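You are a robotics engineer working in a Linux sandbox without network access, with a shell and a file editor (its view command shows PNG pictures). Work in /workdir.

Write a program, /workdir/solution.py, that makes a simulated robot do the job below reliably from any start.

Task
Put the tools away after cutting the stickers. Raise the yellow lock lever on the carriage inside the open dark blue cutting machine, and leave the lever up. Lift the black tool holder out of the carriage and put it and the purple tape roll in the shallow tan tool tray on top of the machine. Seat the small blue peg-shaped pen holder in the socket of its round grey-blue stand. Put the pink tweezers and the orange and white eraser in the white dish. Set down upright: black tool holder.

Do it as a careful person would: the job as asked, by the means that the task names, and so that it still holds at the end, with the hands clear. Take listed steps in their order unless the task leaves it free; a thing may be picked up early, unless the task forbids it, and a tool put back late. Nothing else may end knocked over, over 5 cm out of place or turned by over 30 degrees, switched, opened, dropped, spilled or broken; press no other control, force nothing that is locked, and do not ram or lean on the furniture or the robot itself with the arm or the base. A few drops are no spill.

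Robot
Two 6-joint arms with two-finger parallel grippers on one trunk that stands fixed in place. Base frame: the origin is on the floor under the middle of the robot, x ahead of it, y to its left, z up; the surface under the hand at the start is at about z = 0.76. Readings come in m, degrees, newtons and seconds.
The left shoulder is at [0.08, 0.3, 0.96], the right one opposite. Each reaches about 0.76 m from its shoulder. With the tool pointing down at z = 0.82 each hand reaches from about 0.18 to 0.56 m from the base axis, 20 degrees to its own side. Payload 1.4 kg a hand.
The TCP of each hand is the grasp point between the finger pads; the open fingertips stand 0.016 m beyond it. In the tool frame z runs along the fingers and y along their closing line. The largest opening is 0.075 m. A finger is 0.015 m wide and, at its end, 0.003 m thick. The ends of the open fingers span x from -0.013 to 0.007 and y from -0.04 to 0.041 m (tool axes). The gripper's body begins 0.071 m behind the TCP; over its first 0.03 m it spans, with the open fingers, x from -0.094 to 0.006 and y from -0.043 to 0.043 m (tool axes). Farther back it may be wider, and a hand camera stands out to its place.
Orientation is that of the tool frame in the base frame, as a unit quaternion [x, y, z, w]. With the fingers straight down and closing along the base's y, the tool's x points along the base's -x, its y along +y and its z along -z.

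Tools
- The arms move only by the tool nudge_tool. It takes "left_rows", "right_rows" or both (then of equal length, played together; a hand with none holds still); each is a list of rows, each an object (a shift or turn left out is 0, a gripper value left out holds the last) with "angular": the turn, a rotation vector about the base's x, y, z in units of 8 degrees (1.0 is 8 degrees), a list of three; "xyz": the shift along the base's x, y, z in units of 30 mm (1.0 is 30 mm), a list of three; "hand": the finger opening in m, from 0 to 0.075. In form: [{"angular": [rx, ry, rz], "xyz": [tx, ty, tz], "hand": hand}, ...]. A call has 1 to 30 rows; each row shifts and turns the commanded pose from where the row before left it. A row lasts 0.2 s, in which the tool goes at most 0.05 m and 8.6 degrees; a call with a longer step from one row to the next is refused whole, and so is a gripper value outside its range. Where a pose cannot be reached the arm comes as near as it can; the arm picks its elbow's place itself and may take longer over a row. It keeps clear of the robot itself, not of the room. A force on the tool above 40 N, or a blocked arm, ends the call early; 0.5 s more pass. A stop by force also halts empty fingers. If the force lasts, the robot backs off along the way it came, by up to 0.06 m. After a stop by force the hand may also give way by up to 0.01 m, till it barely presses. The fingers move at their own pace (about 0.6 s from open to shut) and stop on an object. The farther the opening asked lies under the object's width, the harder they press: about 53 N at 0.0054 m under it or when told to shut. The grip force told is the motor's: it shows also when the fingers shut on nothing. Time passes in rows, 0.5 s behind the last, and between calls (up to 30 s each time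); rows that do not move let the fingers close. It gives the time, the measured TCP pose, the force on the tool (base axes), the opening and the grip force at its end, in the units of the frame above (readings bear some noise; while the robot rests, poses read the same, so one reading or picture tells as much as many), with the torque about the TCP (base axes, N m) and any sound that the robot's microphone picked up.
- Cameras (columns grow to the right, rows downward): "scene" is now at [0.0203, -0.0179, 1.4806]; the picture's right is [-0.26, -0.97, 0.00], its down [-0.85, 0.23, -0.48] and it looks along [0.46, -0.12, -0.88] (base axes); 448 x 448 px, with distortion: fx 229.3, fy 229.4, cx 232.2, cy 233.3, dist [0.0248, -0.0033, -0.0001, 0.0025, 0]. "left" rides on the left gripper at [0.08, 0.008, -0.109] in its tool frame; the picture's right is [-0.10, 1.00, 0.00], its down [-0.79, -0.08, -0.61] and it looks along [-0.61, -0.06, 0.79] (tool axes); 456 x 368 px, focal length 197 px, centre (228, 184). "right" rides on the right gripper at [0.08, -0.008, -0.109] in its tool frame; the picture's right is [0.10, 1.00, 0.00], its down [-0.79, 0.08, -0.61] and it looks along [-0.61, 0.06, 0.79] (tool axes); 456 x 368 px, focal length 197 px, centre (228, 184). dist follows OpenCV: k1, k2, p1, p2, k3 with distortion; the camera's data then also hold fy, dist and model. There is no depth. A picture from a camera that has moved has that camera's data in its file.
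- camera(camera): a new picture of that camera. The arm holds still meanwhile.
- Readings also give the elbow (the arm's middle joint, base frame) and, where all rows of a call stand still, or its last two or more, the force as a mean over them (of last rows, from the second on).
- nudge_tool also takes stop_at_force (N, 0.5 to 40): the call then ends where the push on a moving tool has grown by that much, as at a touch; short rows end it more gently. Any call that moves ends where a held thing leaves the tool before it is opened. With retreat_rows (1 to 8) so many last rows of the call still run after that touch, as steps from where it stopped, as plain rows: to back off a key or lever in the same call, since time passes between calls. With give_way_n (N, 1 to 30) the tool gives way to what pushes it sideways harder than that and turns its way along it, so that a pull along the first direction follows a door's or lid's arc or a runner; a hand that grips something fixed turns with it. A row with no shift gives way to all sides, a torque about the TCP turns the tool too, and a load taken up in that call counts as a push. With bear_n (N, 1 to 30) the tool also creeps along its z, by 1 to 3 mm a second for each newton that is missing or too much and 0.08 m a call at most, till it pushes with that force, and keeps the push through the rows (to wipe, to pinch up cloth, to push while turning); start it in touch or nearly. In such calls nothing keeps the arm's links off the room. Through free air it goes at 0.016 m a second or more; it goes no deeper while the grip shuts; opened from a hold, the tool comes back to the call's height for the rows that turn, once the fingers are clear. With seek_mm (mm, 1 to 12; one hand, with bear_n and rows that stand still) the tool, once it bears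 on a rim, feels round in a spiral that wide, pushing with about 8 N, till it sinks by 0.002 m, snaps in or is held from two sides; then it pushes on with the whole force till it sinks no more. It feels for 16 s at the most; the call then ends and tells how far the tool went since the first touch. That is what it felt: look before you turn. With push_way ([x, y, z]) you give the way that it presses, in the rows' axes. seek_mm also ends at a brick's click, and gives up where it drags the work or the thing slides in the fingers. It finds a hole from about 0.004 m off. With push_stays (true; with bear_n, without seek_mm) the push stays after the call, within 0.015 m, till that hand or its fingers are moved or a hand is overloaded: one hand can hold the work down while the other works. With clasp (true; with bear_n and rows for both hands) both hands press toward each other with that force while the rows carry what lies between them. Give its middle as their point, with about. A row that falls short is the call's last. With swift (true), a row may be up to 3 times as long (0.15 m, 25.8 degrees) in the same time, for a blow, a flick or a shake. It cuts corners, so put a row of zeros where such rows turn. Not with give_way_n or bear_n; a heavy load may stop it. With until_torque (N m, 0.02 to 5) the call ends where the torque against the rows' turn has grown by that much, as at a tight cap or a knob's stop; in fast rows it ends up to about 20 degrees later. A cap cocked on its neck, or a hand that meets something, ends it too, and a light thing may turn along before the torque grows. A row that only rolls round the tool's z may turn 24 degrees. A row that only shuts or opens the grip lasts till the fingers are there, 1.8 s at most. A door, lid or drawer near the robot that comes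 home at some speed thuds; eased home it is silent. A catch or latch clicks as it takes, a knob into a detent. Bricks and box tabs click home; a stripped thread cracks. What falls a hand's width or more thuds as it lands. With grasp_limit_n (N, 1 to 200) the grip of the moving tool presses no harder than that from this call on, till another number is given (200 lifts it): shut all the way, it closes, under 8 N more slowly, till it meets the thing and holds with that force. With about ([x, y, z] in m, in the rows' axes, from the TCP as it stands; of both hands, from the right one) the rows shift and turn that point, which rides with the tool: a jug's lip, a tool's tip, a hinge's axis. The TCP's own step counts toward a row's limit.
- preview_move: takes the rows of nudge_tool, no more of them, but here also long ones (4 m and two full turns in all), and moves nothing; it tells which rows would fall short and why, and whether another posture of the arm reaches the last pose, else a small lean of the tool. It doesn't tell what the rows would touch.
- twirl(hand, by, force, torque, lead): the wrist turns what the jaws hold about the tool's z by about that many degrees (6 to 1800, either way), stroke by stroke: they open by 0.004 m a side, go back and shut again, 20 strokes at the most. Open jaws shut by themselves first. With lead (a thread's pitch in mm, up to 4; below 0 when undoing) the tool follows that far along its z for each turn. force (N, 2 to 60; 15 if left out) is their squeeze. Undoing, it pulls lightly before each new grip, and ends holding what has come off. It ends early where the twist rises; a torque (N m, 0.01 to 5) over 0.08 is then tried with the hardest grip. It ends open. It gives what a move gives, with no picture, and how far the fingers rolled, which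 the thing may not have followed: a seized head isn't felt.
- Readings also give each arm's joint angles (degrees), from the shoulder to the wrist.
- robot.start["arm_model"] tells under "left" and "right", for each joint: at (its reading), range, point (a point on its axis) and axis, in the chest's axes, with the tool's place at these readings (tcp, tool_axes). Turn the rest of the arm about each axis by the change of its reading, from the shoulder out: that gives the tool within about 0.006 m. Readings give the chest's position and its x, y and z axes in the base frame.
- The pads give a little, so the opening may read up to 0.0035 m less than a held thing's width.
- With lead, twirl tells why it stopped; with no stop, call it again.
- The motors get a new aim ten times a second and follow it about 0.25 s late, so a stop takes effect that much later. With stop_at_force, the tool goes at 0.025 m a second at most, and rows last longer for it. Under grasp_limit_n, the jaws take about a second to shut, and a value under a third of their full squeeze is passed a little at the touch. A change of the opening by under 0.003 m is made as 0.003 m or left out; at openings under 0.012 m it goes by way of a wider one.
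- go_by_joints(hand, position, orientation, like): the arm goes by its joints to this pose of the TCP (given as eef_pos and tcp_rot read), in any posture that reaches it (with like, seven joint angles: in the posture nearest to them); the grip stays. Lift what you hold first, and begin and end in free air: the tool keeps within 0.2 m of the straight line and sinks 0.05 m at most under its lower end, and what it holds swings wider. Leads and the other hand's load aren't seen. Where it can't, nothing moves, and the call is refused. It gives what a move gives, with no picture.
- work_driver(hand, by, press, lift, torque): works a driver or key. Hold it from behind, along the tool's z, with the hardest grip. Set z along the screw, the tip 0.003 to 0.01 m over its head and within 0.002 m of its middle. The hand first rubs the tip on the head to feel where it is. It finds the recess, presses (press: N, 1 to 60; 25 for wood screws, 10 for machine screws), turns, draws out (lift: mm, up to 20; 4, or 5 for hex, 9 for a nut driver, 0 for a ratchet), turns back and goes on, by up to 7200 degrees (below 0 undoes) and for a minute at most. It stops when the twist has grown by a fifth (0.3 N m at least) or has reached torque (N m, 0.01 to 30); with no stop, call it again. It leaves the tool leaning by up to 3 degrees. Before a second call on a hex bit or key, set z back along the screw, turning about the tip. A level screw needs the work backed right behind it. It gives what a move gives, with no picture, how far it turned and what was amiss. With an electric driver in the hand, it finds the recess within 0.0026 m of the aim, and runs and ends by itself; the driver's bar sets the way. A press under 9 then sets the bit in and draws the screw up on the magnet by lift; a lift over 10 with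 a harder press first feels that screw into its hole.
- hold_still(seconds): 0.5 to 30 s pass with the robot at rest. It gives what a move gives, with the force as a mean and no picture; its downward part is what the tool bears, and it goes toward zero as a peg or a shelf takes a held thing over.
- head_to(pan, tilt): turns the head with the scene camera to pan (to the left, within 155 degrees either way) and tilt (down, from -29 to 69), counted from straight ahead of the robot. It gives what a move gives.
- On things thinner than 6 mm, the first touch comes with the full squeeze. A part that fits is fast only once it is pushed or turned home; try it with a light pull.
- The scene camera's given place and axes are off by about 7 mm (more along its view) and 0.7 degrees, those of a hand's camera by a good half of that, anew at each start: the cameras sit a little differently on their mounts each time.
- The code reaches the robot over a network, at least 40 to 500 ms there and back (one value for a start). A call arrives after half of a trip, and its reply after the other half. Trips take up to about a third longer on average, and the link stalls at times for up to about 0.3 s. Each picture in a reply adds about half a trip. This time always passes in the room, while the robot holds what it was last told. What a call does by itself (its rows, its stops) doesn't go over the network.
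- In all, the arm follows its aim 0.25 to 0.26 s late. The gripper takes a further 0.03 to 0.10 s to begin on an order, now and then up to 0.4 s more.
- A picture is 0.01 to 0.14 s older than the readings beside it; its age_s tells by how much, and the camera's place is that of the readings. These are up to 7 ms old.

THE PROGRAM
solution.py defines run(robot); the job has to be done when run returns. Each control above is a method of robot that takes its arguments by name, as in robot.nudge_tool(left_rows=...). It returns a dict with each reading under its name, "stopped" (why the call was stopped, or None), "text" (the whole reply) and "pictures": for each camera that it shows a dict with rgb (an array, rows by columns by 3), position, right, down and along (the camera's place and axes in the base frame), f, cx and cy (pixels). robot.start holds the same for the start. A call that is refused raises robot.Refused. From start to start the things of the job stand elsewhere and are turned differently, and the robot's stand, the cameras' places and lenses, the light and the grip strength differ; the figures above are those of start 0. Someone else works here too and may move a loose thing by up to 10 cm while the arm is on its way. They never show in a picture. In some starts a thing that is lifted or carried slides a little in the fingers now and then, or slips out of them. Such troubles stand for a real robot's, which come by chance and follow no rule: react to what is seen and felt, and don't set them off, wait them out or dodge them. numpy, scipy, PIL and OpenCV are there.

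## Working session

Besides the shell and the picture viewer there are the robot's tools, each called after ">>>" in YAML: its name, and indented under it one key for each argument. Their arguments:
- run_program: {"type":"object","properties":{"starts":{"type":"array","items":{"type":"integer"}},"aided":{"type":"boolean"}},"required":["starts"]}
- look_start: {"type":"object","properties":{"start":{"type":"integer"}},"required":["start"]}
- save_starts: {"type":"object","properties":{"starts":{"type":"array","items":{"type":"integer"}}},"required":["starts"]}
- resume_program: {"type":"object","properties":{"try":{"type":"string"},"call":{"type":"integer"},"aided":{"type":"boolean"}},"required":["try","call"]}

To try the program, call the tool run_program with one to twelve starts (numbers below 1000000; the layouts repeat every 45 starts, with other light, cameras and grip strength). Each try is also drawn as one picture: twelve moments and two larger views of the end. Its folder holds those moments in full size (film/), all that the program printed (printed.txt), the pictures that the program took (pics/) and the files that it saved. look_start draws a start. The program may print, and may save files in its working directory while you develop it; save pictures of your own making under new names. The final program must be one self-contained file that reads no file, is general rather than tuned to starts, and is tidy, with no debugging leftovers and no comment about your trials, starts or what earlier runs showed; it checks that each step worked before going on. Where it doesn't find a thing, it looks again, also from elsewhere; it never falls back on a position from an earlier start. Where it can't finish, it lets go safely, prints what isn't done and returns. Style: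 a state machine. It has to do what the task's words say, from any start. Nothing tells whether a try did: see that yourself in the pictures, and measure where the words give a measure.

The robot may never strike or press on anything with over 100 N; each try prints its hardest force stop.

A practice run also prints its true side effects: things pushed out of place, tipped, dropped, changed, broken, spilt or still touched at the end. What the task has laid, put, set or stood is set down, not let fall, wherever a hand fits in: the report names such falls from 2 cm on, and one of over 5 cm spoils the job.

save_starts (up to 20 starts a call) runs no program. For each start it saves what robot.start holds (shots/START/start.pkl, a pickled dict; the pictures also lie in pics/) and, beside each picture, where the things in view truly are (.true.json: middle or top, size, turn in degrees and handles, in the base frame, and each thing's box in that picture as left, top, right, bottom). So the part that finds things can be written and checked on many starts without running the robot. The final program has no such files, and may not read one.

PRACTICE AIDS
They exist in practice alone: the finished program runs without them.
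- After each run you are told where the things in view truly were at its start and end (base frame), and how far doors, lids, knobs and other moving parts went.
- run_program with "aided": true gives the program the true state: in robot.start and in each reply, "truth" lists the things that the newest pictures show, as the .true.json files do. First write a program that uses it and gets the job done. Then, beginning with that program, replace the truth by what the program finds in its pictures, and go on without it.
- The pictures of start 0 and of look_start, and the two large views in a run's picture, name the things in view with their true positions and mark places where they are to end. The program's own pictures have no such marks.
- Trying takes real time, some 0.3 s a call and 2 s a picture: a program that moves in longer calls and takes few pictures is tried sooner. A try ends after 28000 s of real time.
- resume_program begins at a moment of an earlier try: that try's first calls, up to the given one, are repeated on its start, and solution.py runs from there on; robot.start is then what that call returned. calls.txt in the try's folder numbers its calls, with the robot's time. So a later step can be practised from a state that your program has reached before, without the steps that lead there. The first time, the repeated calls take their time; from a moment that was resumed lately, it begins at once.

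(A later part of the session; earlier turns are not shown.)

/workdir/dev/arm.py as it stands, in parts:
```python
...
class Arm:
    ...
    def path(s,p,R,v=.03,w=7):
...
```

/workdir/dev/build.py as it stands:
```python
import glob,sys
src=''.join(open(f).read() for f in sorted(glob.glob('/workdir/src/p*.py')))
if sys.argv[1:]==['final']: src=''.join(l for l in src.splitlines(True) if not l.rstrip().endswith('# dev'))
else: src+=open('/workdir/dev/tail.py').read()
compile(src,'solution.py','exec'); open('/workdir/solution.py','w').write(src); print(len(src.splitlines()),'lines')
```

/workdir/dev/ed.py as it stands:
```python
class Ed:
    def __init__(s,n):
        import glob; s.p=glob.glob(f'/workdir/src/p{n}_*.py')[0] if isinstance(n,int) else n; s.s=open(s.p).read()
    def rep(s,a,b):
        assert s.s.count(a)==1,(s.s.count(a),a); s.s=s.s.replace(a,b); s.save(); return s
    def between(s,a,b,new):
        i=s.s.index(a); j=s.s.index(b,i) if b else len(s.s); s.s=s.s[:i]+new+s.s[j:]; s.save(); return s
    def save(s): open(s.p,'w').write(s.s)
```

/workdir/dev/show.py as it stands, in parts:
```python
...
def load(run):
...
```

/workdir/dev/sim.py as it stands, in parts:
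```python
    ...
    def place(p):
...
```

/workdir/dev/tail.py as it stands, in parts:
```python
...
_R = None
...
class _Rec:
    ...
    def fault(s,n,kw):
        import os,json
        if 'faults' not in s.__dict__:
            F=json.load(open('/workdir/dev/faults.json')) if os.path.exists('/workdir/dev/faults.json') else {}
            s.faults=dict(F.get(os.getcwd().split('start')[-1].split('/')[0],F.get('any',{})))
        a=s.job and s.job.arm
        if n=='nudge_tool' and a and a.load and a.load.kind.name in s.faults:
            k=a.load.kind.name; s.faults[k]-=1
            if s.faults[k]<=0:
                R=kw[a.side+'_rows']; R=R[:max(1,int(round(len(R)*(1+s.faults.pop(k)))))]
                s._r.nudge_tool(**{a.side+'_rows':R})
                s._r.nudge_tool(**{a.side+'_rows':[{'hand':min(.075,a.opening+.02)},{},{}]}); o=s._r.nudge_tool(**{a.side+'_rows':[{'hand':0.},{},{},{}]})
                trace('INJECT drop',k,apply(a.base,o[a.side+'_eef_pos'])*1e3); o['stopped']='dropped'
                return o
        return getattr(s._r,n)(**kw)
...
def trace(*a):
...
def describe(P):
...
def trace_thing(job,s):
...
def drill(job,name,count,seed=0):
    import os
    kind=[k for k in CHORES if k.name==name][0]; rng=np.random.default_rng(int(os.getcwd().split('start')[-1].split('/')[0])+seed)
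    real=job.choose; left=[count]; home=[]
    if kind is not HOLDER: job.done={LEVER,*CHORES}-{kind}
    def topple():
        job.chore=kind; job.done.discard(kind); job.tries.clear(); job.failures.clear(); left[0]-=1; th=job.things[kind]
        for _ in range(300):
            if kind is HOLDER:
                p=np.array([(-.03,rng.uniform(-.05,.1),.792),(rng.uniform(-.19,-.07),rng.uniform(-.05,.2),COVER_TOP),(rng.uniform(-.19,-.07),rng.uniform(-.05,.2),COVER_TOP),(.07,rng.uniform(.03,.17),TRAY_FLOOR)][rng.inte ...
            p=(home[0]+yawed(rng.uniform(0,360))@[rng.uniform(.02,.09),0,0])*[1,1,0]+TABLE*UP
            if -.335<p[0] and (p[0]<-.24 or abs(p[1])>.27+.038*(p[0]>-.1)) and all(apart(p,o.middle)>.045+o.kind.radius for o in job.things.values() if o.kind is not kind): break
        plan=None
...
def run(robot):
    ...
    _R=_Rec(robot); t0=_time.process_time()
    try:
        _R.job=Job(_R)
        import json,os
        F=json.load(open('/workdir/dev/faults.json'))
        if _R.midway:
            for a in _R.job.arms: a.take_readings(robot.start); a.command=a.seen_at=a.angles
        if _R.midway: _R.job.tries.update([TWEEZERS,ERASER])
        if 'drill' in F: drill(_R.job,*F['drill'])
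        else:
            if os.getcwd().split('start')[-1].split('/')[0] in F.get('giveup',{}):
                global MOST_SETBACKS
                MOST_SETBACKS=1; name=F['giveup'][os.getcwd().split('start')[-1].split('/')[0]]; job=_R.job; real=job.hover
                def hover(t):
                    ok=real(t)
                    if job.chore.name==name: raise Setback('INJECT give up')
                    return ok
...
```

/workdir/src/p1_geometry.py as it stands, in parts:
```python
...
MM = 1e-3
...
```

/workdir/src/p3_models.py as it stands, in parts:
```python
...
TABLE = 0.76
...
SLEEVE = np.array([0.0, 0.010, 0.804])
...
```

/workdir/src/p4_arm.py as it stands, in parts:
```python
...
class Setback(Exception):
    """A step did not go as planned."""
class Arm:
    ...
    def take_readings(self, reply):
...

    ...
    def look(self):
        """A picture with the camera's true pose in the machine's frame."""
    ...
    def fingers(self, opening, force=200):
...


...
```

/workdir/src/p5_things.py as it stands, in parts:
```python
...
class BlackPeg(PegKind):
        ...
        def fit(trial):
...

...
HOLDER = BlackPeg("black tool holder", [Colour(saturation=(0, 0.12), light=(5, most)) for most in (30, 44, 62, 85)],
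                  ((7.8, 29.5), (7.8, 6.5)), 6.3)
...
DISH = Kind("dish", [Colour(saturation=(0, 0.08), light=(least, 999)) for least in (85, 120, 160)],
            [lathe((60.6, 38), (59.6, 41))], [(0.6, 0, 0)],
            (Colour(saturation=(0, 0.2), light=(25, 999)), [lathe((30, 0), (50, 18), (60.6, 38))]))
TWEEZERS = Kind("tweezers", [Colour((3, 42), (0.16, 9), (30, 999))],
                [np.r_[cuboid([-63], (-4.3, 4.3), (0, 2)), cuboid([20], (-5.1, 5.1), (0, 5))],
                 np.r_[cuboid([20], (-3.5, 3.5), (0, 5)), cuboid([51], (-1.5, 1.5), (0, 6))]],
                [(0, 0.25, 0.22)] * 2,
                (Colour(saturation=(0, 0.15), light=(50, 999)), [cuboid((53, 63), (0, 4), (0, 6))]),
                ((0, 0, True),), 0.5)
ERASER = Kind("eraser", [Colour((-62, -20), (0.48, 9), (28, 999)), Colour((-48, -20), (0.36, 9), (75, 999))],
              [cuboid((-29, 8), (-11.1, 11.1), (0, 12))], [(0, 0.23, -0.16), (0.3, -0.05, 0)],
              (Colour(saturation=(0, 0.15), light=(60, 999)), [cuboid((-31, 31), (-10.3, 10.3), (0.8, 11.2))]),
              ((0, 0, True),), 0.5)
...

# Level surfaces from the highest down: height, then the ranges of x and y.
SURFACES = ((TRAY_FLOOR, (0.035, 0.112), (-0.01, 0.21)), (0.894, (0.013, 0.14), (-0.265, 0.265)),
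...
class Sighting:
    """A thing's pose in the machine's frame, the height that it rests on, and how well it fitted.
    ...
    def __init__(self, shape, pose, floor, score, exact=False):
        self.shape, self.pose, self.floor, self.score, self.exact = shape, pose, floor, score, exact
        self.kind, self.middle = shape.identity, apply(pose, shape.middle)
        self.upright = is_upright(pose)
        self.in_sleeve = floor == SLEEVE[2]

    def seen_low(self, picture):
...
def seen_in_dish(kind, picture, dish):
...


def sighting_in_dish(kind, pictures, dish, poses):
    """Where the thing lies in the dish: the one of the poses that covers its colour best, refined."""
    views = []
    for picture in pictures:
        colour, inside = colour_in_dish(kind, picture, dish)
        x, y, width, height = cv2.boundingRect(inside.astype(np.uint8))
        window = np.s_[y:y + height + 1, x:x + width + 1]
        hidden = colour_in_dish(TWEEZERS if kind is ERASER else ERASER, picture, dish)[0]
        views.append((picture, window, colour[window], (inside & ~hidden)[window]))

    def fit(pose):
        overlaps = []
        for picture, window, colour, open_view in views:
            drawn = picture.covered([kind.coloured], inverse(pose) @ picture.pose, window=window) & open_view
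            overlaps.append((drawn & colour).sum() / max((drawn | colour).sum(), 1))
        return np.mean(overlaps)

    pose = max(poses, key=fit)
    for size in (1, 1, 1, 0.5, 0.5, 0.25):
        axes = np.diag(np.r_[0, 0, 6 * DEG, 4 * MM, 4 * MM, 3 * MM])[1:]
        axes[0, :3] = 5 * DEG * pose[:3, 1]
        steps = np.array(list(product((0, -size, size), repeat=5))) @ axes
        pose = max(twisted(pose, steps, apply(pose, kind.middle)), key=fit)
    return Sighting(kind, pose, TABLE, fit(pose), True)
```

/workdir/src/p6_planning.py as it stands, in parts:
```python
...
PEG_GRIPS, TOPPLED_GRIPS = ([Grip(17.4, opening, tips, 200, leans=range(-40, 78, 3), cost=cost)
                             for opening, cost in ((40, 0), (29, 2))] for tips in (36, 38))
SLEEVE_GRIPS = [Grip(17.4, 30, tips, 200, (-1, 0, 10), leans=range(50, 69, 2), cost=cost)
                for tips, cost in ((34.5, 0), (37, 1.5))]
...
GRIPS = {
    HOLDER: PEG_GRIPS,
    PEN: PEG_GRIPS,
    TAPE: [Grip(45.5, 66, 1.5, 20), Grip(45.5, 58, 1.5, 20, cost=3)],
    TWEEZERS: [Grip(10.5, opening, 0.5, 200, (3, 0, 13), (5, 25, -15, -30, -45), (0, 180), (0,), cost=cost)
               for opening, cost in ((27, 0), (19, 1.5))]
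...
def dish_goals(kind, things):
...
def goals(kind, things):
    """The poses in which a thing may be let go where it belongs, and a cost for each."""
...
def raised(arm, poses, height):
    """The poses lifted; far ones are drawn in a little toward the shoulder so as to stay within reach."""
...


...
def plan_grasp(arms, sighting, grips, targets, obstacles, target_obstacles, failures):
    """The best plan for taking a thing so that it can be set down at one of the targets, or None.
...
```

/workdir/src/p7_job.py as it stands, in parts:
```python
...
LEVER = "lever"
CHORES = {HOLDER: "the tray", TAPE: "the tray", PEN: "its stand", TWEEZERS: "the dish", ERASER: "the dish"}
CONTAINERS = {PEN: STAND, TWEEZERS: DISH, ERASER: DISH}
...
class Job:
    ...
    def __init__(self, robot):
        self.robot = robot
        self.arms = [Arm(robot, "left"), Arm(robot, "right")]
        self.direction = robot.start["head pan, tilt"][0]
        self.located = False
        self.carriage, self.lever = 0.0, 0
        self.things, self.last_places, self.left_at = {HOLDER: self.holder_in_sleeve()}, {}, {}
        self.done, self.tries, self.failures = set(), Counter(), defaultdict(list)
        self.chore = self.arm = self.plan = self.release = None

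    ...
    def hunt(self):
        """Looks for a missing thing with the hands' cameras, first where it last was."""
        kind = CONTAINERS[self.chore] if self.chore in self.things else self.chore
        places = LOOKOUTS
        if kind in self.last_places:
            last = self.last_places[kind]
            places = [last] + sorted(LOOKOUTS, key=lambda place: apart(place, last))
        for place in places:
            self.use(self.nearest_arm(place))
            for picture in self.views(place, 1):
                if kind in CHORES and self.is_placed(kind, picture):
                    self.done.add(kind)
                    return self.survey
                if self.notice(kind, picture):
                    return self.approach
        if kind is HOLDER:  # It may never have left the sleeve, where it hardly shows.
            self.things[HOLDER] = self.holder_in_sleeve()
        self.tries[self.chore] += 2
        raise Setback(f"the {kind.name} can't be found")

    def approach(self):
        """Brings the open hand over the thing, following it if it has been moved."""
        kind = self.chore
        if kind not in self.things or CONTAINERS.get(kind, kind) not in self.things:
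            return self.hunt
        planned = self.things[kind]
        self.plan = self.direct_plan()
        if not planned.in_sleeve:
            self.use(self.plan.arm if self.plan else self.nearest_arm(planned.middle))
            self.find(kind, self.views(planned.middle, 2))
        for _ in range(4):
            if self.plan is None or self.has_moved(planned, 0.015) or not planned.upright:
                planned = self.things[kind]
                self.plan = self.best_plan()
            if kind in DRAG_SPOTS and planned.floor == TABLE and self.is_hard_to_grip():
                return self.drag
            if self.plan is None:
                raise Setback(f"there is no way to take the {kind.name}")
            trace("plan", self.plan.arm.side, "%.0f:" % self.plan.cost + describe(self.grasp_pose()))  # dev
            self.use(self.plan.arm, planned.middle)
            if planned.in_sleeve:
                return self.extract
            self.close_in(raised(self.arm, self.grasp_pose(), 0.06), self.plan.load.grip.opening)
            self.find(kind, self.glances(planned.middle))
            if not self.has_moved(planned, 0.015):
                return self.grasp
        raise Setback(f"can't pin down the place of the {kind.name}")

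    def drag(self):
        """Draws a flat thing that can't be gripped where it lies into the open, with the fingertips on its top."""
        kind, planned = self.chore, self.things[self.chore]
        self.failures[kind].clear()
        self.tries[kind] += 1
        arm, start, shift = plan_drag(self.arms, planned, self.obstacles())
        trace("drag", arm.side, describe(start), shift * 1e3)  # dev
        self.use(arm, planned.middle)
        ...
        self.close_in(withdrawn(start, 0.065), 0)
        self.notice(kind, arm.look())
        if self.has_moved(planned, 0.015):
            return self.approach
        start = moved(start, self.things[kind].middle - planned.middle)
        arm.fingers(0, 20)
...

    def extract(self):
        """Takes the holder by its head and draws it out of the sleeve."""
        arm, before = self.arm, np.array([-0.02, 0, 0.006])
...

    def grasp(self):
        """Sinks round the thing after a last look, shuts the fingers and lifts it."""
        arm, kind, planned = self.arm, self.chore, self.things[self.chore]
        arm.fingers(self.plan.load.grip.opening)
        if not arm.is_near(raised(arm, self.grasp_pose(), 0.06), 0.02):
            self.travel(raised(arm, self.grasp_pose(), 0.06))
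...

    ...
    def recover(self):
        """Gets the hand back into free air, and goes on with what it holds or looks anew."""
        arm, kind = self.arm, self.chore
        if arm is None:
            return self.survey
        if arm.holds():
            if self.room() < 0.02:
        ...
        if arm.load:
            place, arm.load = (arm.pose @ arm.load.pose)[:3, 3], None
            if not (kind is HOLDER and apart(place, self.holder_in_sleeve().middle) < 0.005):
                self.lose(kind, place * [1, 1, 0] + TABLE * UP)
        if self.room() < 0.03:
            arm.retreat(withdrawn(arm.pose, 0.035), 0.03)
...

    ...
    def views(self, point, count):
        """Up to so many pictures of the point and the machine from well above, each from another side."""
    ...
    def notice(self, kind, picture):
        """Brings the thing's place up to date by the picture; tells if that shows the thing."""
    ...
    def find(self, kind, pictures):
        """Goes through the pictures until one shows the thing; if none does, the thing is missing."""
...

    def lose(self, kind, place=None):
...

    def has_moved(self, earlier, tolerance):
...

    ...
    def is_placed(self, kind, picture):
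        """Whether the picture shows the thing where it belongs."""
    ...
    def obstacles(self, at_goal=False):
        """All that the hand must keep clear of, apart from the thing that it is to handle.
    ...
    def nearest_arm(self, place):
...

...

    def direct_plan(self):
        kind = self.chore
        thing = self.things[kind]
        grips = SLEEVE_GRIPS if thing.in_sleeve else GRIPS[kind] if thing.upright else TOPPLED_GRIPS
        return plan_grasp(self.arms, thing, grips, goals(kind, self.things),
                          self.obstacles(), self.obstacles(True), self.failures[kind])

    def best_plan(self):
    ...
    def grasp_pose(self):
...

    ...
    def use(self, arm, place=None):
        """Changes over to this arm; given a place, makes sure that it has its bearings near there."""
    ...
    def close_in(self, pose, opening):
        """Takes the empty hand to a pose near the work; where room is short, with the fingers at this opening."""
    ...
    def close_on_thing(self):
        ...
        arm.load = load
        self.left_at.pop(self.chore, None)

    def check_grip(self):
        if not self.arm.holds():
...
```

```bash
cd /workdir && grep -n "^TABLE\|^TRAY_FLOOR\|^COVER_TOP" src/*.py && python - <<'E'
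import sys; sys.path.insert(0,'dev')
from ed import Ed
e=Ed(5)
e.rep("        self.in_sleeve = floor == SLEEVE[2]\n","        self.in_sleeve, self.in_dish = floor == SLEEVE[2], floor == DISH_FLOOR\n")
e.rep("return Sighting(kind, pose, TABLE, fit(pose), True)","return Sighting(kind, pose, DISH_FLOOR, fit(pose), True)")
e.rep("# Level surfaces from the highest down","DISH_FLOOR = TABLE + 5 * MM\n# Level surfaces from the highest down")
e=Ed(7)
e.rep("self.done, self.tries, self.failures = set(), Counter(), defaultdict(list)","self.done, self.fallen, self.tries, self.failures = set(), set(), Counter(), defaultdict(list)")
e.rep('''                if kind in CHORES and self.is_placed(kind, picture):
                    self.done.add(kind)
''','''                if kind in CHORES and self.is_placed(kind, picture):
                    if kind in self.fallen and CONTAINERS.get(kind) is DISH:
                        return self.retake
                    self.done.add(kind)
''')
e.rep('''        planned = self.things[kind]
        self.plan = self.direct_plan()
''','''        planned = self.things[kind]
        if planned.in_dish:
            return self.retake
        self.plan = self.direct_plan()
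''')
e.rep('''    def extract(self):
''','''    def retake(self):
        """Brings the open hand over a thing that has fallen into the dish, so as to lay it there properly."""
        kind = self.chore
        self.use(self.nearest_arm(self.things[DISH].middle))
        pictures = list(self.views(self.things[DISH].middle, 3))
        self.find(DISH, pictures)
        dish = self.things[DISH]
        if not any(seen_in_dish(kind, picture, dish) for picture in pictures):
            self.lose(kind, dish.middle)
            raise Setback(f"lost sight of the {kind.name}")
        for other in (TWEEZERS, ERASER):
            if other is kind or other in self.done:
                self.things[other] = sighting_in_dish(other, pictures, dish, dish_goals(other, self.things)[0])
                trace_thing(self, self.things[other])  # dev
        self.plan = self.direct_plan() or self.direct_plan(at_goal=True)
        if self.plan is None or self.tries[kind] > 4:
            self.done.add(kind)
            return self.survey
        trace("plan", self.plan.arm.side, "%.0f:" % self.plan.cost + describe(self.grasp_pose()), self.plan.load.grip.width)  # dev
        self.use(self.plan.arm, dish.middle)
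        self.close_in(raised(self.arm, self.grasp_pose(), 0.06), self.plan.load.grip.opening)
        return self.grasp

    def extract(self):
''')
e.rep('''        arm, kind, planned = self.arm, self.chore, self.things[self.chore]
        arm.fingers(self.plan.load.grip.opening)
''','''        arm, kind = self.arm, self.chore
        watched = self.things[DISH if self.things[kind].in_dish else kind]
        arm.fingers(self.plan.load.grip.opening)
''')
e.rep('''        self.notice(kind, arm.look())
        if self.has_moved(planned, 0.01):
            raise Setback(f"someone has moved the {kind.name}")
''','''        self.notice(watched.kind, arm.look())
        if self.has_moved(watched, 0.01):
            raise Setback(f"someone has moved the {watched.kind.name}")
''')
e.rep('''            place, arm.load = (arm.pose @ arm.load.pose)[:3, 3], None
''','''            place, arm.load = (arm.pose @ arm.load.pose)[:3, 3], None
            if place[2] > TABLE + 0.04:
                self.fallen.add(kind)
''')
e.rep('''    def direct_plan(self):
        kind = self.chore
        thing = self.things[kind]
        grips = SLEEVE_GRIPS if thing.in_sleeve else GRIPS[kind] if thing.upright else TOPPLED_GRIPS
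        return plan_grasp(self.arms, thing, grips, goals(kind, self.things),
                          self.obstacles(), self.obstacles(True), self.failures[kind])
''','''    def direct_plan(self, at_goal=False):
        kind = self.chore
        thing = self.things[kind]
        grips = SLEEVE_GRIPS if thing.in_sleeve else GRIPS[kind] if thing.upright or thing.in_dish else TOPPLED_GRIPS
        return plan_grasp(self.arms, thing, grips, goals(kind, self.things),
                          self.obstacles(at_goal), self.obstacles(True), self.failures[kind])
''')
e.rep('''        self.left_at.pop(self.chore, None)
''','''        self.left_at.pop(self.chore, None)
        self.fallen.discard(self.chore)
''')
t=Ed('/workdir/dev/tail.py')
t.rep('''        if n=='nudge_tool' and a and a.load and a.load.kind.name in s.faults:
''','''        if n=='camera' and a and a.load and 'over '+a.load.kind.name in s.faults:
            k=a.load.kind.name; up=s.faults.pop('over '+k); rng=np.random.default_rng(len(s.L)); d=np.r_[rng.uniform(-.012,.012,2),up]/.03/4
            s._r.nudge_tool(**{a.side+'_rows':[{'xyz':d.tolist()}]*4+[{}]})
            s._r.nudge_tool(**{a.side+'_rows':[{'hand':min(.075,a.opening+.02)},{},{}]}); o=s._r.nudge_tool(**{a.side+'_rows':[{'hand':0.},{},{},{}]})
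            a.take_readings(o); a.command=a.angles; trace('INJECT over',k); raise Setback('dropped')
        if n=='nudge_tool' and a and a.load and a.load.kind.name in s.faults:
''')
t.rep('''        if kind is not HOLDER: job''','''        if kind is not HOLDER: job''') if 0 else None
t.rep('''        if 'drill' in F: drill''','''        if 'skip' in F: _R.job.done={k for k in (LEVER,*CHORES) if getattr(k,'name',k) in F['skip']}
        if 'drill' in F: drill''')
E
echo '{"skip":["lever","black tool holder","pen holder"],"any":{"over tweezers":0.025,"over eraser":0.035,"over tape roll":0.015}}' > dev/faults.json; python dev/build.py
```

```text
src/p3_models.py:7:TABLE = 0.76
src/p3_models.py:8:TABLE_EDGE = -0.38
src/p3_models.py:9:COVER_TOP = 0.7955
src/p3_models.py:10:TRAY_FLOOR = 0.886
2317 lines
```

>>> run_program:
  starts: [2,5,17,20,28]
  aided: true

```text
start 2: the program ran to its end; ended at 753 s after 345 calls; force stops 0; side effects: washi was dropped, not set down; tweezers was dropped, not set down; eraser was dropped, not set down; washi tape was let fall 5 cm into its place; craft tweezers was let fall 9 cm into its place; eraser was let fall 8 cm into its place; picture: runs/054_start2/film.png
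truly, at the start (base frame, m): washi tape middle [0.334, 0.262, 0.767], turned -43.0 degrees; plotter tool tray top [0.674, 0.179, 0.886], turned -45.0 degrees; holder lock lever middle [0.695, 0.052, 0.84], turned to 0.0 degrees (shut 0.0, open 75.0); contour holder middle [0.685, 0.063, 0.829], turned -45.0 degrees; pen holder middle [0.382, 0.112, 0.772], turned 51.0 degrees; holder stand top [0.453, -0.042, 0.764], turned -45.0 degrees; craft tweezers middle [0.605, -0.303, 0.761], turned -30.0 degrees; sorting dish middle [0.82, -0.322, 0.781], turned -129.0 degrees; data lead middle [0.401, 0.427, 0.763]; paper offcut middle [0.427, 0.428, 0.761], its own corners [[0.41, 0.451, 0.76], [0.414, 0.401, 0.76], [0.444, 0.404, 0.76], [0.439, 0.454, 0.76]], 100% lying open; data lead connector middle [0.278, 0.439, 0.764], turned 162.0 degrees; steel ruler middle [0.468, 0.472, 0.766], turned -129.0 degrees; gift tag middle [0.464, 0.476, 0.761], its own corners [[0.431, 0.492, 0.76], [0.461, 0.44, 0.76], [0.496, 0.46, 0.76], [0.466, 0.512, 0.76]], 100% lying open; data lead connector middle [0.337, 0.491, 0.764], turned 179.0 degrees; tweezer leg middle [0.598, -0.299, 0.765], turned to -0.0 degrees (shut 0.0, open 3.0); holder stand middle [0.453, -0.042, 0.775], turned -45.0 degrees
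truly, at the end (base frame, m): washi tape middle [0.648, 0.198, 0.893], turned -4.0 degrees; plotter tool tray top [0.674, 0.179, 0.886], turned -45.0 degrees; holder lock lever middle [0.709, 0.052, 0.84], turned to 75.0 degrees (shut 0.0, open 75.0); contour holder middle [0.625, 0.225, 0.911], turned -84.0 degrees; pen holder middle [0.382, 0.112, 0.772], turned 51.0 degrees; holder stand top [0.453, -0.042, 0.764], turned -45.0 degrees; sorting dish middle [0.822, -0.322, 0.781], turned -130.0 degrees; eraser middle [0.827, -0.328, 0.78], turned 30.0 degrees; blank card middle [0.141, 0.587, 0.761], its own corners [[0.034, 0.565, 0.76], [0.127, 0.479, 0.76], [0.249, 0.609, 0.76], [0.156, 0.695, 0.76]], 100% lying open; data lead connector middle [0.278, 0.439, 0.764], turned 162.0 degrees; chipboard plaque middle [0.279, 0.711, 0.761], turned -42.0 degrees; data lead middle [0.401, 0.427, 0.763]; gift tag middle [0.464, 0.476, 0.761], its own corners [[0.431, 0.492, 0.76], [0.461, 0.44, 0.76], [0.496, 0.46, 0.76], [0.466, 0.512, 0.76]], 100% lying open; steel ruler middle [0.468, 0.472, 0.766], turned -129.0 degrees; rubber stamp middle [0.453, 0.75, 0.799], turned 35.0 degrees; leaf pattern card middle [0.55, 0.595, 0.761], its own corners [[0.498, 0.644, 0.76], [0.501, 0.544, 0.76], [0.601, 0.547, 0.76], [0.598, 0.647, 0.76]], 100% lying open
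truly, parts that move: holder lock lever turns from 0 (shut) to 75 (open) degrees: 0 at the start, 0 to 75 on the way, 75 at the end; tweezer leg turns from 0 (shut) to 3 (open) degrees: -0 at the start, -0 to 0.2 on the way, -0 at the end; plotter front cover turns from 0 (shut) to 120 (open) degrees: 119.6 at the start, 119.6 to 119.6 on the way, 119.6 at the end; plotter carriage slides from -52 (shut) to 252 (open) mm: 90 at the start, 83.8 to 91.1 on the way, 87.4 at the end; plotter control panel turns from 12 (shut) to 62 (open) degrees: 12 at the start, 12 to 12 on the way, 12 at the end; feed key slides from 0 (shut) to 2 (open) mm: -0 at the start, -0 to -0 on the way, -0 at the end; notebook cover turns from 0 (shut) to 180 (open) degrees: -0 at the start, -0 to -0 on the way, -0 at the end; start key slides from 0 (shut) to 2 (open) mm: -0 at the start, -0 to -0 on the way, -0 at the end
Setback: dropped
Setback: not all is in the tray
Setback: the black tool holder can't be found
Setback: the holder does not come out
Setback: the lock lever is not yet at its stop
Setback: dropped
Setback: dropped

start 5: the program ran to its end; ended at 1020 s after 426 calls; force stops 0; side effects: washi was dropped, not set down; tweezers was dropped, not set down; eraser was dropped, not set down; washi tape was let fall 6 cm into its place; craft tweezers was let fall 5 cm into its place; eraser was let fall 5 cm into its place; picture: runs/054_start5/film.png
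truly, at the start (base frame, m): washi tape middle [0.5, 0.358, 0.767], turned 178.0 degrees; plotter tool tray top [0.753, 0.1, 0.886], turned -90.0 degrees; holder lock lever middle [0.678, -0.004, 0.84], turned to 0.0 degrees (shut 0.0, open 75.0); contour holder middle [0.679, 0.01, 0.829], turned -90.0 degrees; pen holder middle [0.353, 0.309, 0.785], turned 113.0 degrees; holder stand top [0.44, 0.1, 0.764], turned -90.0 degrees; craft tweezers middle [0.406, -0.066, 0.761], turned -68.0 degrees; sorting dish middle [0.476, -0.317, 0.781], turned 38.0 degrees; eraser middle [0.34, -0.26, 0.766], turned 38.0 degrees; holder stand middle [0.44, 0.1, 0.775], turned -90.0 degrees; tweezer leg middle [0.403, -0.059, 0.765], turned to -0.0 degrees (shut 0.0, open 3.0); plotter front cover middle [0.546, 0.0, 0.783], turned to 119.6 degrees (shut 0.0, open 120.0); start key middle [0.721, -0.14, 0.91], slid to -0.0 (shut 0.0, open 0.002); notebook cover middle [0.712, -0.458, 0.772], turned to -0.0 degrees (shut 0.0, open 180.0); flowered notebook middle [0.712, -0.458, 0.765], turned -104.0 degrees; feed key middle [0.721, -0.098, 0.91], slid to -0.0 (shut 0.0, open 0.002)
truly, at the end (base frame, m): washi tape middle [0.744, 0.127, 0.893], turned 178.0 degrees; plotter tool tray top [0.753, 0.1, 0.886], turned -90.0 degrees; holder lock lever middle [0.678, -0.039, 0.84], turned to 7.0 degrees (shut 0.0, open 75.0); contour holder middle [0.68, -0.024, 0.829], turned -88.0 degrees; pen holder middle [0.353, 0.309, 0.785], turned 113.0 degrees; holder stand top [0.44, 0.1, 0.764], turned -90.0 degrees; sorting dish middle [0.477, -0.317, 0.781], turned 38.0 degrees; eraser middle [0.484, -0.328, 0.778], turned 23.0 degrees; tweezer leg middle [0.492, -0.305, 0.792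], turned to -0.0 degrees (shut 0.0, open 3.0)
truly, parts that move: holder lock lever turns from 0 (shut) to 75 (open) degrees: 0 at the start, 0 to 20.8 on the way, 7 at the end; tweezer leg turns from 0 (shut) to 3 (open) degrees: -0 at the start, -0 to 3.2 on the way, -0 at the end; plotter front cover turns from 0 (shut) to 120 (open) degrees: 119.6 at the start, 119.6 to 119.6 on the way, 119.6 at the end; start key slides from 0 (shut) to 2 (open) mm: -0 at the start, -0 to -0 on the way, -0 at the end; notebook cover turns from 0 (shut) to 180 (open) degrees: -0 at the start, -0 to -0 on the way, -0 at the end; feed key slides from 0 (shut) to 2 (open) mm: -0 at the start, -0 to -0 on the way, -0 at the end; plotter control panel turns from 12 (shut) to 62 (open) degrees: 12 at the start, 12 to 12 on the way, 12 at the end; home key slides from 0 (shut) to 2 (open) mm: -0 at the start, -0 to -0 on the way, -0 at the end
Setback: dropped
Setback: not all is in the tray
Setback: the black tool holder can't be found
Setback: the fingers did not get the black tool holder
Setback: the black tool holder can't be found
Setback: the fingers did not get the black tool holder
Setback: dropped
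Setback: dropped
Setback: the fingers did not get the eraser
Setback: the fingers did not get the eraser
Setback: the fingers did not get the eraser
Setback: the fingers did not get the eraser
Not done: putting the black tool holder in the tray.

start 17: the program ran to its end; ended at 1100 s after 406 calls; force stops 0; side effects: eraser was dropped, not set down; craft tweezers was let fall 4 cm into its place; eraser was let fall 6 cm into its place; picture: runs/054_start17/film.png
truly, at the start (base frame, m): washi tape middle [0.286, 0.305, 0.767], turned -145.0 degrees; plotter tool tray top [0.653, 0.1, 0.886], turned -90.0 degrees; holder lock lever middle [0.578, -0.004, 0.84], turned to 0.0 degrees (shut 0.0, open 75.0); contour holder middle [0.579, 0.01, 0.829], turned -90.0 degrees; pen holder middle [0.382, 0.339, 0.785], turned -173.0 degrees; holder stand top [0.34, 0.1, 0.764], turned -90.0 degrees; craft tweezers middle [0.344, -0.096, 0.761], turned -103.0 degrees; sorting dish middle [0.397, -0.311, 0.781], turned -178.0 degrees; eraser middle [0.289, -0.322, 0.766], turned -41.0 degrees; holder stand middle [0.34, 0.1, 0.775], turned -90.0 degrees; tweezer leg middle [0.346, -0.088, 0.765], turned to -0.0 degrees (shut 0.0, open 3.0); start key middle [0.621, -0.14, 0.91], slid to -0.0 (shut 0.0, open 0.002); notebook cover middle [0.612, -0.458, 0.772], turned to -0.0 degrees (shut 0.0, open 180.0); flowered notebook middle [0.612, -0.458, 0.765], turned -104.0 degrees; feed key middle [0.621, -0.098, 0.91], slid to -0.0 (shut 0.0, open 0.002); plotter control panel middle [0.653, -0.126, 0.911], turned to 12.0 degrees (shut 12.0, open 62.0)
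truly, at the end (base frame, m): washi tape middle [0.652, 0.129, 0.893], turned -118.0 degrees; plotter tool tray top [0.653, 0.1, 0.886], turned -90.0 degrees; holder lock lever middle [0.588, 0.005, 0.84], turned to 75.0 degrees (shut 0.0, open 75.0); contour holder middle [0.579, 0.033, 0.829], turned -98.0 degrees; pen holder middle [0.382, 0.339, 0.785], turned -173.0 degrees; holder stand top [0.34, 0.1, 0.764], turned -90.0 degrees; craft tweezers middle [0.401, -0.337, 0.796], turned -99.0 degrees; sorting dish middle [0.394, -0.308, 0.781], turned -178.0 degrees; eraser middle [0.389, -0.305, 0.776], turned 80.0 degrees
truly, parts that move: holder lock lever turns from 0 (shut) to 75 (open) degrees: 0 at the start, 0 to 75 on the way, 75 at the end; tweezer leg turns from 0 (shut) to 3 (open) degrees: -0 at the start, -0 to 1.3 on the way, -0 at the end; start key slides from 0 (shut) to 2 (open) mm: -0 at the start, -0 to -0 on the way, -0 at the end; notebook cover turns from 0 (shut) to 180 (open) degrees: -0 at the start, -0 to -0 on the way, -0 at the end; feed key slides from 0 (shut) to 2 (open) mm: -0 at the start, -0 to -0 on the way, -0 at the end; plotter control panel turns from 12 (shut) to 62 (open) degrees: 12 at the start, 12 to 12 on the way, 12 at the end; plotter front cover turns from 0 (shut) to 120 (open) degrees: 119.6 at the start, 119.6 to 119.6 on the way, 119.6 at the end; power key slides from 0 (shut) to 2 (open) mm: -0 at the start, -0 to -0 on the way, -0 at the end
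Setback: dropped
Setback: not all is in the tray
Setback: the black tool holder can't be found
Setback: the fingers did not get the black tool holder
Setback: the black tool holder can't be found
Setback: the fingers did not get the black tool holder
Setback: dropped
Setback: dropped
Setback: the fingers did not get the eraser
Setback: the fingers did not get the eraser
Setback: the fingers did not get the eraser
Not done: putting the black tool holder in the tray.

start 20: the program ran to its end; ended at 952 s after 360 calls; force stops 0; side effects: washi was dropped, not set down; washi tape was let fall 6 cm into its place; picture: runs/054_start20/film.png
truly, at the start (base frame, m): washi tape middle [0.432, 0.42, 0.767], turned -72.0 degrees; plotter tool tray top [0.803, 0.15, 0.886], turned -90.0 degrees; holder lock lever middle [0.728, 0.046, 0.84], turned to 0.0 degrees (shut 0.0, open 75.0); contour holder middle [0.729, 0.06, 0.829], turned -90.0 degrees; pen holder middle [0.545, 0.306, 0.785], turned -159.0 degrees; holder stand top [0.49, 0.15, 0.764], turned -90.0 degrees; craft tweezers middle [0.417, -0.184, 0.761], turned 141.0 degrees; sorting dish middle [0.563, -0.393, 0.781], turned -64.0 degrees; eraser middle [0.434, -0.342, 0.766], turned -129.0 degrees; tweezer leg middle [0.423, -0.189, 0.765], turned to -0.0 degrees (shut 0.0, open 3.0); notebook cover middle [0.762, -0.408, 0.772], turned to -0.0 degrees (shut 0.0, open 180.0); flowered notebook middle [0.762, -0.408, 0.765], turned -104.0 degrees; home key middle [0.771, -0.132, 0.91], slid to -0.0 (shut 0.0, open 0.002); plotter front cover middle [0.596, 0.05, 0.783], turned to 119.6 degrees (shut 0.0, open 120.0); holder stand middle [0.49, 0.15, 0.775], turned -90.0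 degrees
truly, at the end (base frame, m): washi tape middle [0.804, 0.177, 0.893], turned -92.0 degrees; plotter tool tray top [0.803, 0.15, 0.886], turned -90.0 degrees; holder lock lever middle [0.728, 0.06, 0.84], turned to 0.0 degrees (shut 0.0, open 75.0); contour holder middle [0.729, 0.073, 0.829], turned -91.0 degrees; pen holder middle [0.545, 0.306, 0.785], turned -159.0 degrees; holder stand top [0.49, 0.15, 0.764], turned -90.0 degrees; craft tweezers middle [0.583, -0.379, 0.792], turned -156.0 degrees; sorting dish middle [0.563, -0.393, 0.781], turned -64.0 degrees; eraser middle [0.569, -0.406, 0.778], turned -157.0 degrees
truly, parts that move: holder lock lever turns from 0 (shut) to 75 (open) degrees: 0 at the start, 0 to 0.1 on the way, 0 at the end; tweezer leg turns from 0 (shut) to 3 (open) degrees: -0 at the start, -0 to 3.2 on the way, -0 at the end; notebook cover turns from 0 (shut) to 180 (open) degrees: -0 at the start, -0 to -0 on the way, -0 at the end; home key slides from 0 (shut) to 2 (open) mm: -0 at the start, -0 to -0 on the way, -0 at the end; plotter front cover turns from 0 (shut) to 120 (open) degrees: 119.6 at the start, 119.6 to 119.6 on the way, 119.6 at the end; plotter carriage slides from -52 (shut) to 252 (open) mm: 90 at the start, 76.2 to 90 on the way, 76.2 at the end; plotter control panel turns from 12 (shut) to 62 (open) degrees: 12 at the start, 12 to 12 on the way, 12 at the end; power key slides from 0 (shut) to 2 (open) mm: -0 at the start, -0 to -0 on the way, -0 at the end
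Setback: dropped
Setback: not all is in the tray
Setback: the black tool holder can't be found
Setback: the fingers did not get the black tool holder
Setback: the black tool holder can't be found
Setback: the fingers did not get the black tool holder
Setback: dropped
Setback: dropped
Not done: putting the black tool holder in the tray.

start 28: the program ran to its end; ended at 999 s after 437 calls; force stops 0; side effects: eraser was dropped, not set down; eraser was let fall 6 cm into its place; picture: runs/054_start28/film.png
truly, at the start (base frame, m): washi tape middle [0.451, 0.38, 0.767], turned 151.0 degrees; plotter tool tray top [0.703, 0.15, 0.886], turned -90.0 degrees; holder lock lever middle [0.628, 0.046, 0.84], turned to 0.0 degrees (shut 0.0, open 75.0); contour holder middle [0.629, 0.06, 0.829], turned -90.0 degrees; pen holder middle [0.329, 0.176, 0.785], turned 173.0 degrees; holder stand top [0.39, 0.15, 0.764], turned -90.0 degrees; craft tweezers middle [0.349, -0.169, 0.761], turned 168.0 degrees; sorting dish middle [0.391, -0.353, 0.781], turned -161.0 degrees; eraser middle [0.27, -0.244, 0.766], turned -79.0 degrees; tweezer leg middle [0.356, -0.171, 0.765], turned to -0.0 degrees (shut 0.0, open 3.0); holder stand middle [0.39, 0.15, 0.775], turned -90.0 degrees; plotter front cover middle [0.496, 0.05, 0.783], turned to 119.6 degrees (shut 0.0, open 120.0); notebook cover middle [0.662, -0.408, 0.772], turned to -0.0 degrees (shut 0.0, open 180.0); flowered notebook middle [0.662, -0.408, 0.765], turned -104.0 degrees; home key middle [0.671, -0.132, 0.91], slid to -0.0 (shut 0.0, open 0.002); start key middle [0.671, -0.09, 0.91], slid to -0.0 (shut 0.0, open 0.002)
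truly, at the end (base frame, m): washi tape middle [0.693, 0.18, 0.893], turned 151.0 degrees; plotter tool tray top [0.703, 0.15, 0.886], turned -90.0 degrees; holder lock lever middle [0.638, 0.05, 0.84], turned to 75.0 degrees (shut 0.0, open 75.0); contour holder middle [0.702, 0.219, 0.911], turned -78.0 degrees; pen holder middle [0.329, 0.176, 0.785], turned 173.0 degrees; holder stand top [0.39, 0.15, 0.764], turned -90.0 degrees; craft tweezers middle [0.393, -0.389, 0.798], turned -119.0 degrees; sorting dish middle [0.391, -0.353, 0.781], turned -161.0 degrees; eraser middle [0.388, -0.339, 0.778], turned -141.0 degrees; tweezer leg middle [0.395, -0.384, 0.791], turned to -0.0 degrees (shut 0.0, open 3.0)
truly, parts that move: holder lock lever turns from 0 (shut) to 75 (open) degrees: 0 at the start, 0 to 75 on the way, 75 at the end; tweezer leg turns from 0 (shut) to 3 (open) degrees: -0 at the start, -0 to -0 on the way, -0 at the end; plotter front cover turns from 0 (shut) to 120 (open) degrees: 119.6 at the start, 119.6 to 119.6 on the way, 119.6 at the end; notebook cover turns from 0 (shut) to 180 (open) degrees: -0 at the start, -0 to -0 on the way, -0 at the end; home key slides from 0 (shut) to 2 (open) mm: -0 at the start, -0 to -0 on the way, -0 at the end; start key slides from 0 (shut) to 2 (open) mm: -0 at the start, -0 to -0 on the way, -0 at the end; feed key slides from 0 (shut) to 2 (open) mm: -0 at the start, -0 to -0 on the way, -0 at the end; plotter control panel turns from 12 (shut) to 62 (open) degrees: 12 at the start, 12 to 12 on the way, 12 at the end
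Setback: dropped
Setback: not all is in the tray
Setback: the black tool holder can't be found
Setback: the fingers did not get the black tool holder
Setback: the black tool holder can't be found
Setback: dropped
Setback: dropped
Setback: the fingers did not get the eraser
Setback: the fingers did not get the eraser
Setback: the fingers did not get the eraser
```

```bash
cd /workdir && python - <<'E'
import sys; sys.path.insert(0,'dev')
from ed import Ed
t=Ed('/workdir/dev/tail.py')
t.rep("_R.job.done={k for k in (LEVER,*CHORES) if getattr(k,'name',k) in F['skip']}","_R.job.tries.update({k:99 for k in (LEVER,*CHORES) if getattr(k,'name',k) in F['skip']})")
E
for s in 2 5 17 28; do echo "--- $s"; awk '/INJECT over tweezers/{p=1} p' runs/054_start$s/out.txt | grep "INJECT\|== retake\|saw tweezers\|saw eraser\|plan \|closed\|SETBACK\|sink" | cut -c1-105 | awk '/== retake/{r=1} /INJECT/{r=0;print} r' | grep -v "^$" | head -32; done
```

```text
--- 2
235  564 INJECT over tweezers
249  593 == retake tweezers
255  601   saw tweezers 0.46* [-202 -328  798] hd -31   err [-8.   3.7]
255  601 plan right 12:-31/50 0.0105
270  624   sink [-0.1 -0.2  0.   0.5 -1.4  0.5]
271  626   sink [-0.1 -0.1  0.   0.6 -0.4 -1.4]
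272  627   sink [-0.1 -0.1  0.  -0.2 -0.4 -1.2]
273  628   sink [-0.1 -0.2  0.   0.2 -0.7  0.9]
275  630   closed 8.0 [-0.1 -0.4  0.2 -0.6 -2.  -7.6]
283  643   sink [ 0.3  0.   0.1 -0.   1.1 -0.7]
284  645   sink [-0.2 -0.1  0.1 -0.2  0.4 -0.3]
285  646   sink [-0.1 -0.4  0.1  1.  -0.5  3.6]
295  665   saw eraser 0.74 [-331 -367  766] hd 24   err [-2.   0.2]
297  671   saw eraser 0.90* [-327 -369  766] hd 16   err [ 1.3 -1.2]
297  671 plan right 28:-74/53
299  674   saw eraser 1.00* [-330 -368  766] hd 17   err [-1.5 -0.1]
302  678   saw eraser 0.93* [-332 -370  766] hd 16   err [-3.8 -2.3]
308  686   sink [-0.2 -0.2 -0.1  0.9 -0.2  2.2]
309  688   sink [-0.4 -0.4 -0.   1.6 -1.9  4.2]
311  691   closed 61.2 [-0.5 -0.4  0.3  1.7 -3.4  0. ]
313  696 INJECT over eraser
329  735 == retake eraser
335  744   saw tweezers 0.75* [-200 -331  798] hd -37   err [-5.6  5.2]
335  744   saw eraser 0.65* [-178 -360  783] hd -2   err [-1.5  6.9]
--- 5
216  611 INJECT over tweezers
230  641 == retake tweezers
236  650   saw tweezers 0.88* [-174 -301  797] hd 52   err [-0.9  0.8]
236  650 plan right 1:51/34 0.0105
245  668   sink [ 0.1 -0.1  0.  -0.3  0.5  1. ]
246  669   sink [ 0.1  0.2  0.  -0.7  0.4  1.6]
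247  670   sink [ 0.1  0.4 -0.1 -1.8  0.3  0.1]
248  672   sink [ 0.   0.8  0.1 -2.9  0.2 -0.8]
250  674   closed 9.5 [  0.    0.8   0.1  -2.8   0.3 -11. ]
255  684   sink [-0.   0.2  0.2 -0.7  0.4  1.1]
256  685   sink [ 0.1  0.3  0.1 -1.8  0.6  0.2]
257  687   sink [ 0.   0.1  0.2 -0.2  0.7  1.3]
267  705   saw eraser 0.72 [-342 -259  766] hd 39   err [-2.7  1.2]
269  714   saw eraser 0.81* [-339 -259  766] hd 40   err [0.5 1. ]
269  714 plan right 3:40/23
271  717   saw eraser 0.80* [-339 -258  765] hd 37   err [-0.2  1.5]
274  721   saw eraser 0.90* [-339 -259  765] hd 38   err [-0.4  1.2]
278  727   sink [-0.1  0.1  0.  -1.4 -0.   1.1]
279  729   sink [ 0.1  0.2 -0.1 -1.4 -0.2  3.9]
281  732   closed 21.4 [ 0.1  0.3  0.1 -2.2  0.5  1.6]
283  739 INJECT over eraser
297  770 == retake eraser
303  779   saw tweezers 0.86* [-196 -297  792] hd -140   err [-8.2 -7. ]
303  779   saw eraser 0.91* [-196 -325  776] hd 21 LYING  err [-0.1  1.5]
303  779 plan right 13:52/19/r-12 0.0225
317  804   sink [ 0.2 -0.8  0.   2.9 -0.2 10.6]
319  809   closed 0.0 [ 0.2 -1.1  0.2  3.4 -1.3 12.1]
320  811 SETBACK the fingers did not get the eraser
324  821 == retake eraser
330  835   saw tweezers 0.87* [-194 -297  793] hd -147 LYING  err [-10.2  -5.8]
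330  835   saw eraser 0.89* [-195 -327  776] hd 25 LYING  err [0.4 1.1]
330  835 plan right 4:29/10/r-10 0.0225
--- 17
216  654 INJECT over tweezers
230  688 == retake tweezers
236  699   saw tweezers 0.91* [-198 -329  793] hd 29   err [2.9 2. ]
236  699 plan right 1:29/23 0.0105
247  721   sink [-0.1  0.3 -0.  -1.1 -0.6 -1.4]
248  723   sink [ 0.   0.2  0.3 -0.   1.2 -0.2]
249  724   sink [ 0.1  0.2 -0.  -0.1 -0.2  0.6]
250  726   sink [ 0.1  0.1  0.2 -1.   1.   0.3]
252  728   closed 9.1 [-0.   0.4  0.2 -2.   0.9 -9.4]
260  743   sink [ 0.2  0.5  0.  -1.8  0.3 -1.9]
261  744   sink [ 0.1  0.1 -0.  -0.6  0.2  0.3]
262  746   sink [-0.1 -0.1 -0.1 -0.6 -0.7 -0.2]
272  765   saw eraser 0.61 [-290 -323  766] hd -47   err [ 0.  -0.5]
274  772   saw eraser 0.89* [-289 -321  766] hd -41   err [0.9 0.9]
277  778   saw eraser 0.96* [-290 -321  766] hd -41   err [-0.   1.2]
282  791   sink [ 0.3  0.1 -0.1 -1.2  0.9  2.1]
283  793   sink [ 0.4  0.1 -0.  -0.9  1.   4.4]
288  809   saw eraser 0.67 [-314 -346  771] hd -44  EDGE err [-1.4  3.3]
291  821   saw eraser 0.84 [-313 -348  766] hd -42   err [0.1 0.9]
291  821 plan right 8:-42/8/r-12
294  830   saw eraser 0.88* [-312 -351  766] hd -41   err [ 1.1 -1.9]
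297  836   saw eraser 0.90* [-313 -351  765] hd -41   err [-0.  -1.7]
304  847   sink [ 0.   0.3  0.2 -1.8 -0.2  4.4]
306  851   closed 21.7 [-0.2  1.1  0.6 -1.7  0.3  6.2]
308  860 INJECT over eraser
322  895 == retake eraser
328  906   saw tweezers 0.89* [-193 -332  792] hd 43   err [3.1 3.1]
328  906   saw eraser 0.85* [-185 -305  773] hd 37 LYING  err [3.1 1. ]
328  906 plan right 16:63/18 0.0225
337  928   sink [ 0.4 -0.9  0.1  3.1 -1.3  0.4]
338  929   sink [ 0.1 -0.6  0.   2.2 -2.5  0.4]
339  931   sink [ 0.  -0.7 -0.1  2.6 -2.2  3.2]
--- 28
232  630 INJECT over tweezers
246  656 == retake tweezers
252  665   saw tweezers 0.89* [-269 -414  796] hd 26 LYING  err [3.4 2.1]
252  665 plan right 1:27/21 0.0105
262  680   sink [-0.   0.1 -0.   0.1  0.7  0.4]
263  682   sink [ 0.1  0.1 -0.   0.   0.7 -0.8]
264  683   sink [ 0.1  0.1 -0.  -0.5  1.  -0.6]
265  684   sink [ 0.  -0.1 -0.1  0.   0.9  0.9]
267  686   closed 8.9 [-0.  -0.5 -0.1  1.1  0.6 -7.6]
272  695   sink [ 0.   0.4 -0.1 -0.4  1.   0.6]
273  696   sink [ 0.   0.3 -0.1 -1.2  1.   0.9]
274  698   sink [-0.2 -0.2  0.1  1.5  0.9  2. ]
284  713   saw eraser 0.76 [-360 -294  766] hd -76   err [-0.9 -0.4]
286  721   saw eraser 0.79* [-360 -289  766] hd -79   err [-1.2  5.4]
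286  721 plan right 5:101/27/r12
288  725   saw eraser 0.91* [-360 -293  765] hd -79   err [-0.5  1.3]
291  728   saw eraser 0.92* [-359 -294  766] hd -79   err [0.3 0.4]
295  734   sink [ 0.3  0.2 -0.4 -0.9  0.2  2.1]
296  735   sink [ 0.3  0.2 -0.2 -1.2  1.   5.1]
298  739   closed 21.5 [ 0.8  0.3 -0.3 -1.6  2.3  3. ]
300  746 INJECT over eraser
314  773 == retake eraser
319  779   saw tweezers 0.86* [-267 -420  799] hd 22   err [-6.6 -0.6]
319  779   saw eraser 0.80* [-230 -406  773] hd -80   err [ 16.9 -11.4]
319  779 plan right 12:98/-0/r-12 0.0225
335  811   sink [-1.1 -1.1  0.3  4.6 -3.1 12.7]
337  815   closed 0.0 [-0.7 -0.3  1.1  4.7 -3.5 13. ]
338  817 SETBACK the fingers did not get the eraser
343  830 == retake eraser
349  843   saw tweezers 0.87* [-249 -422  790] hd 24 LYING  err [9.3 4.9]
349  843   saw eraser 0.90* [-234 -399  779] hd -160   err [4.  1.1]
349  843 plan right 7:20/12 0.0225
```

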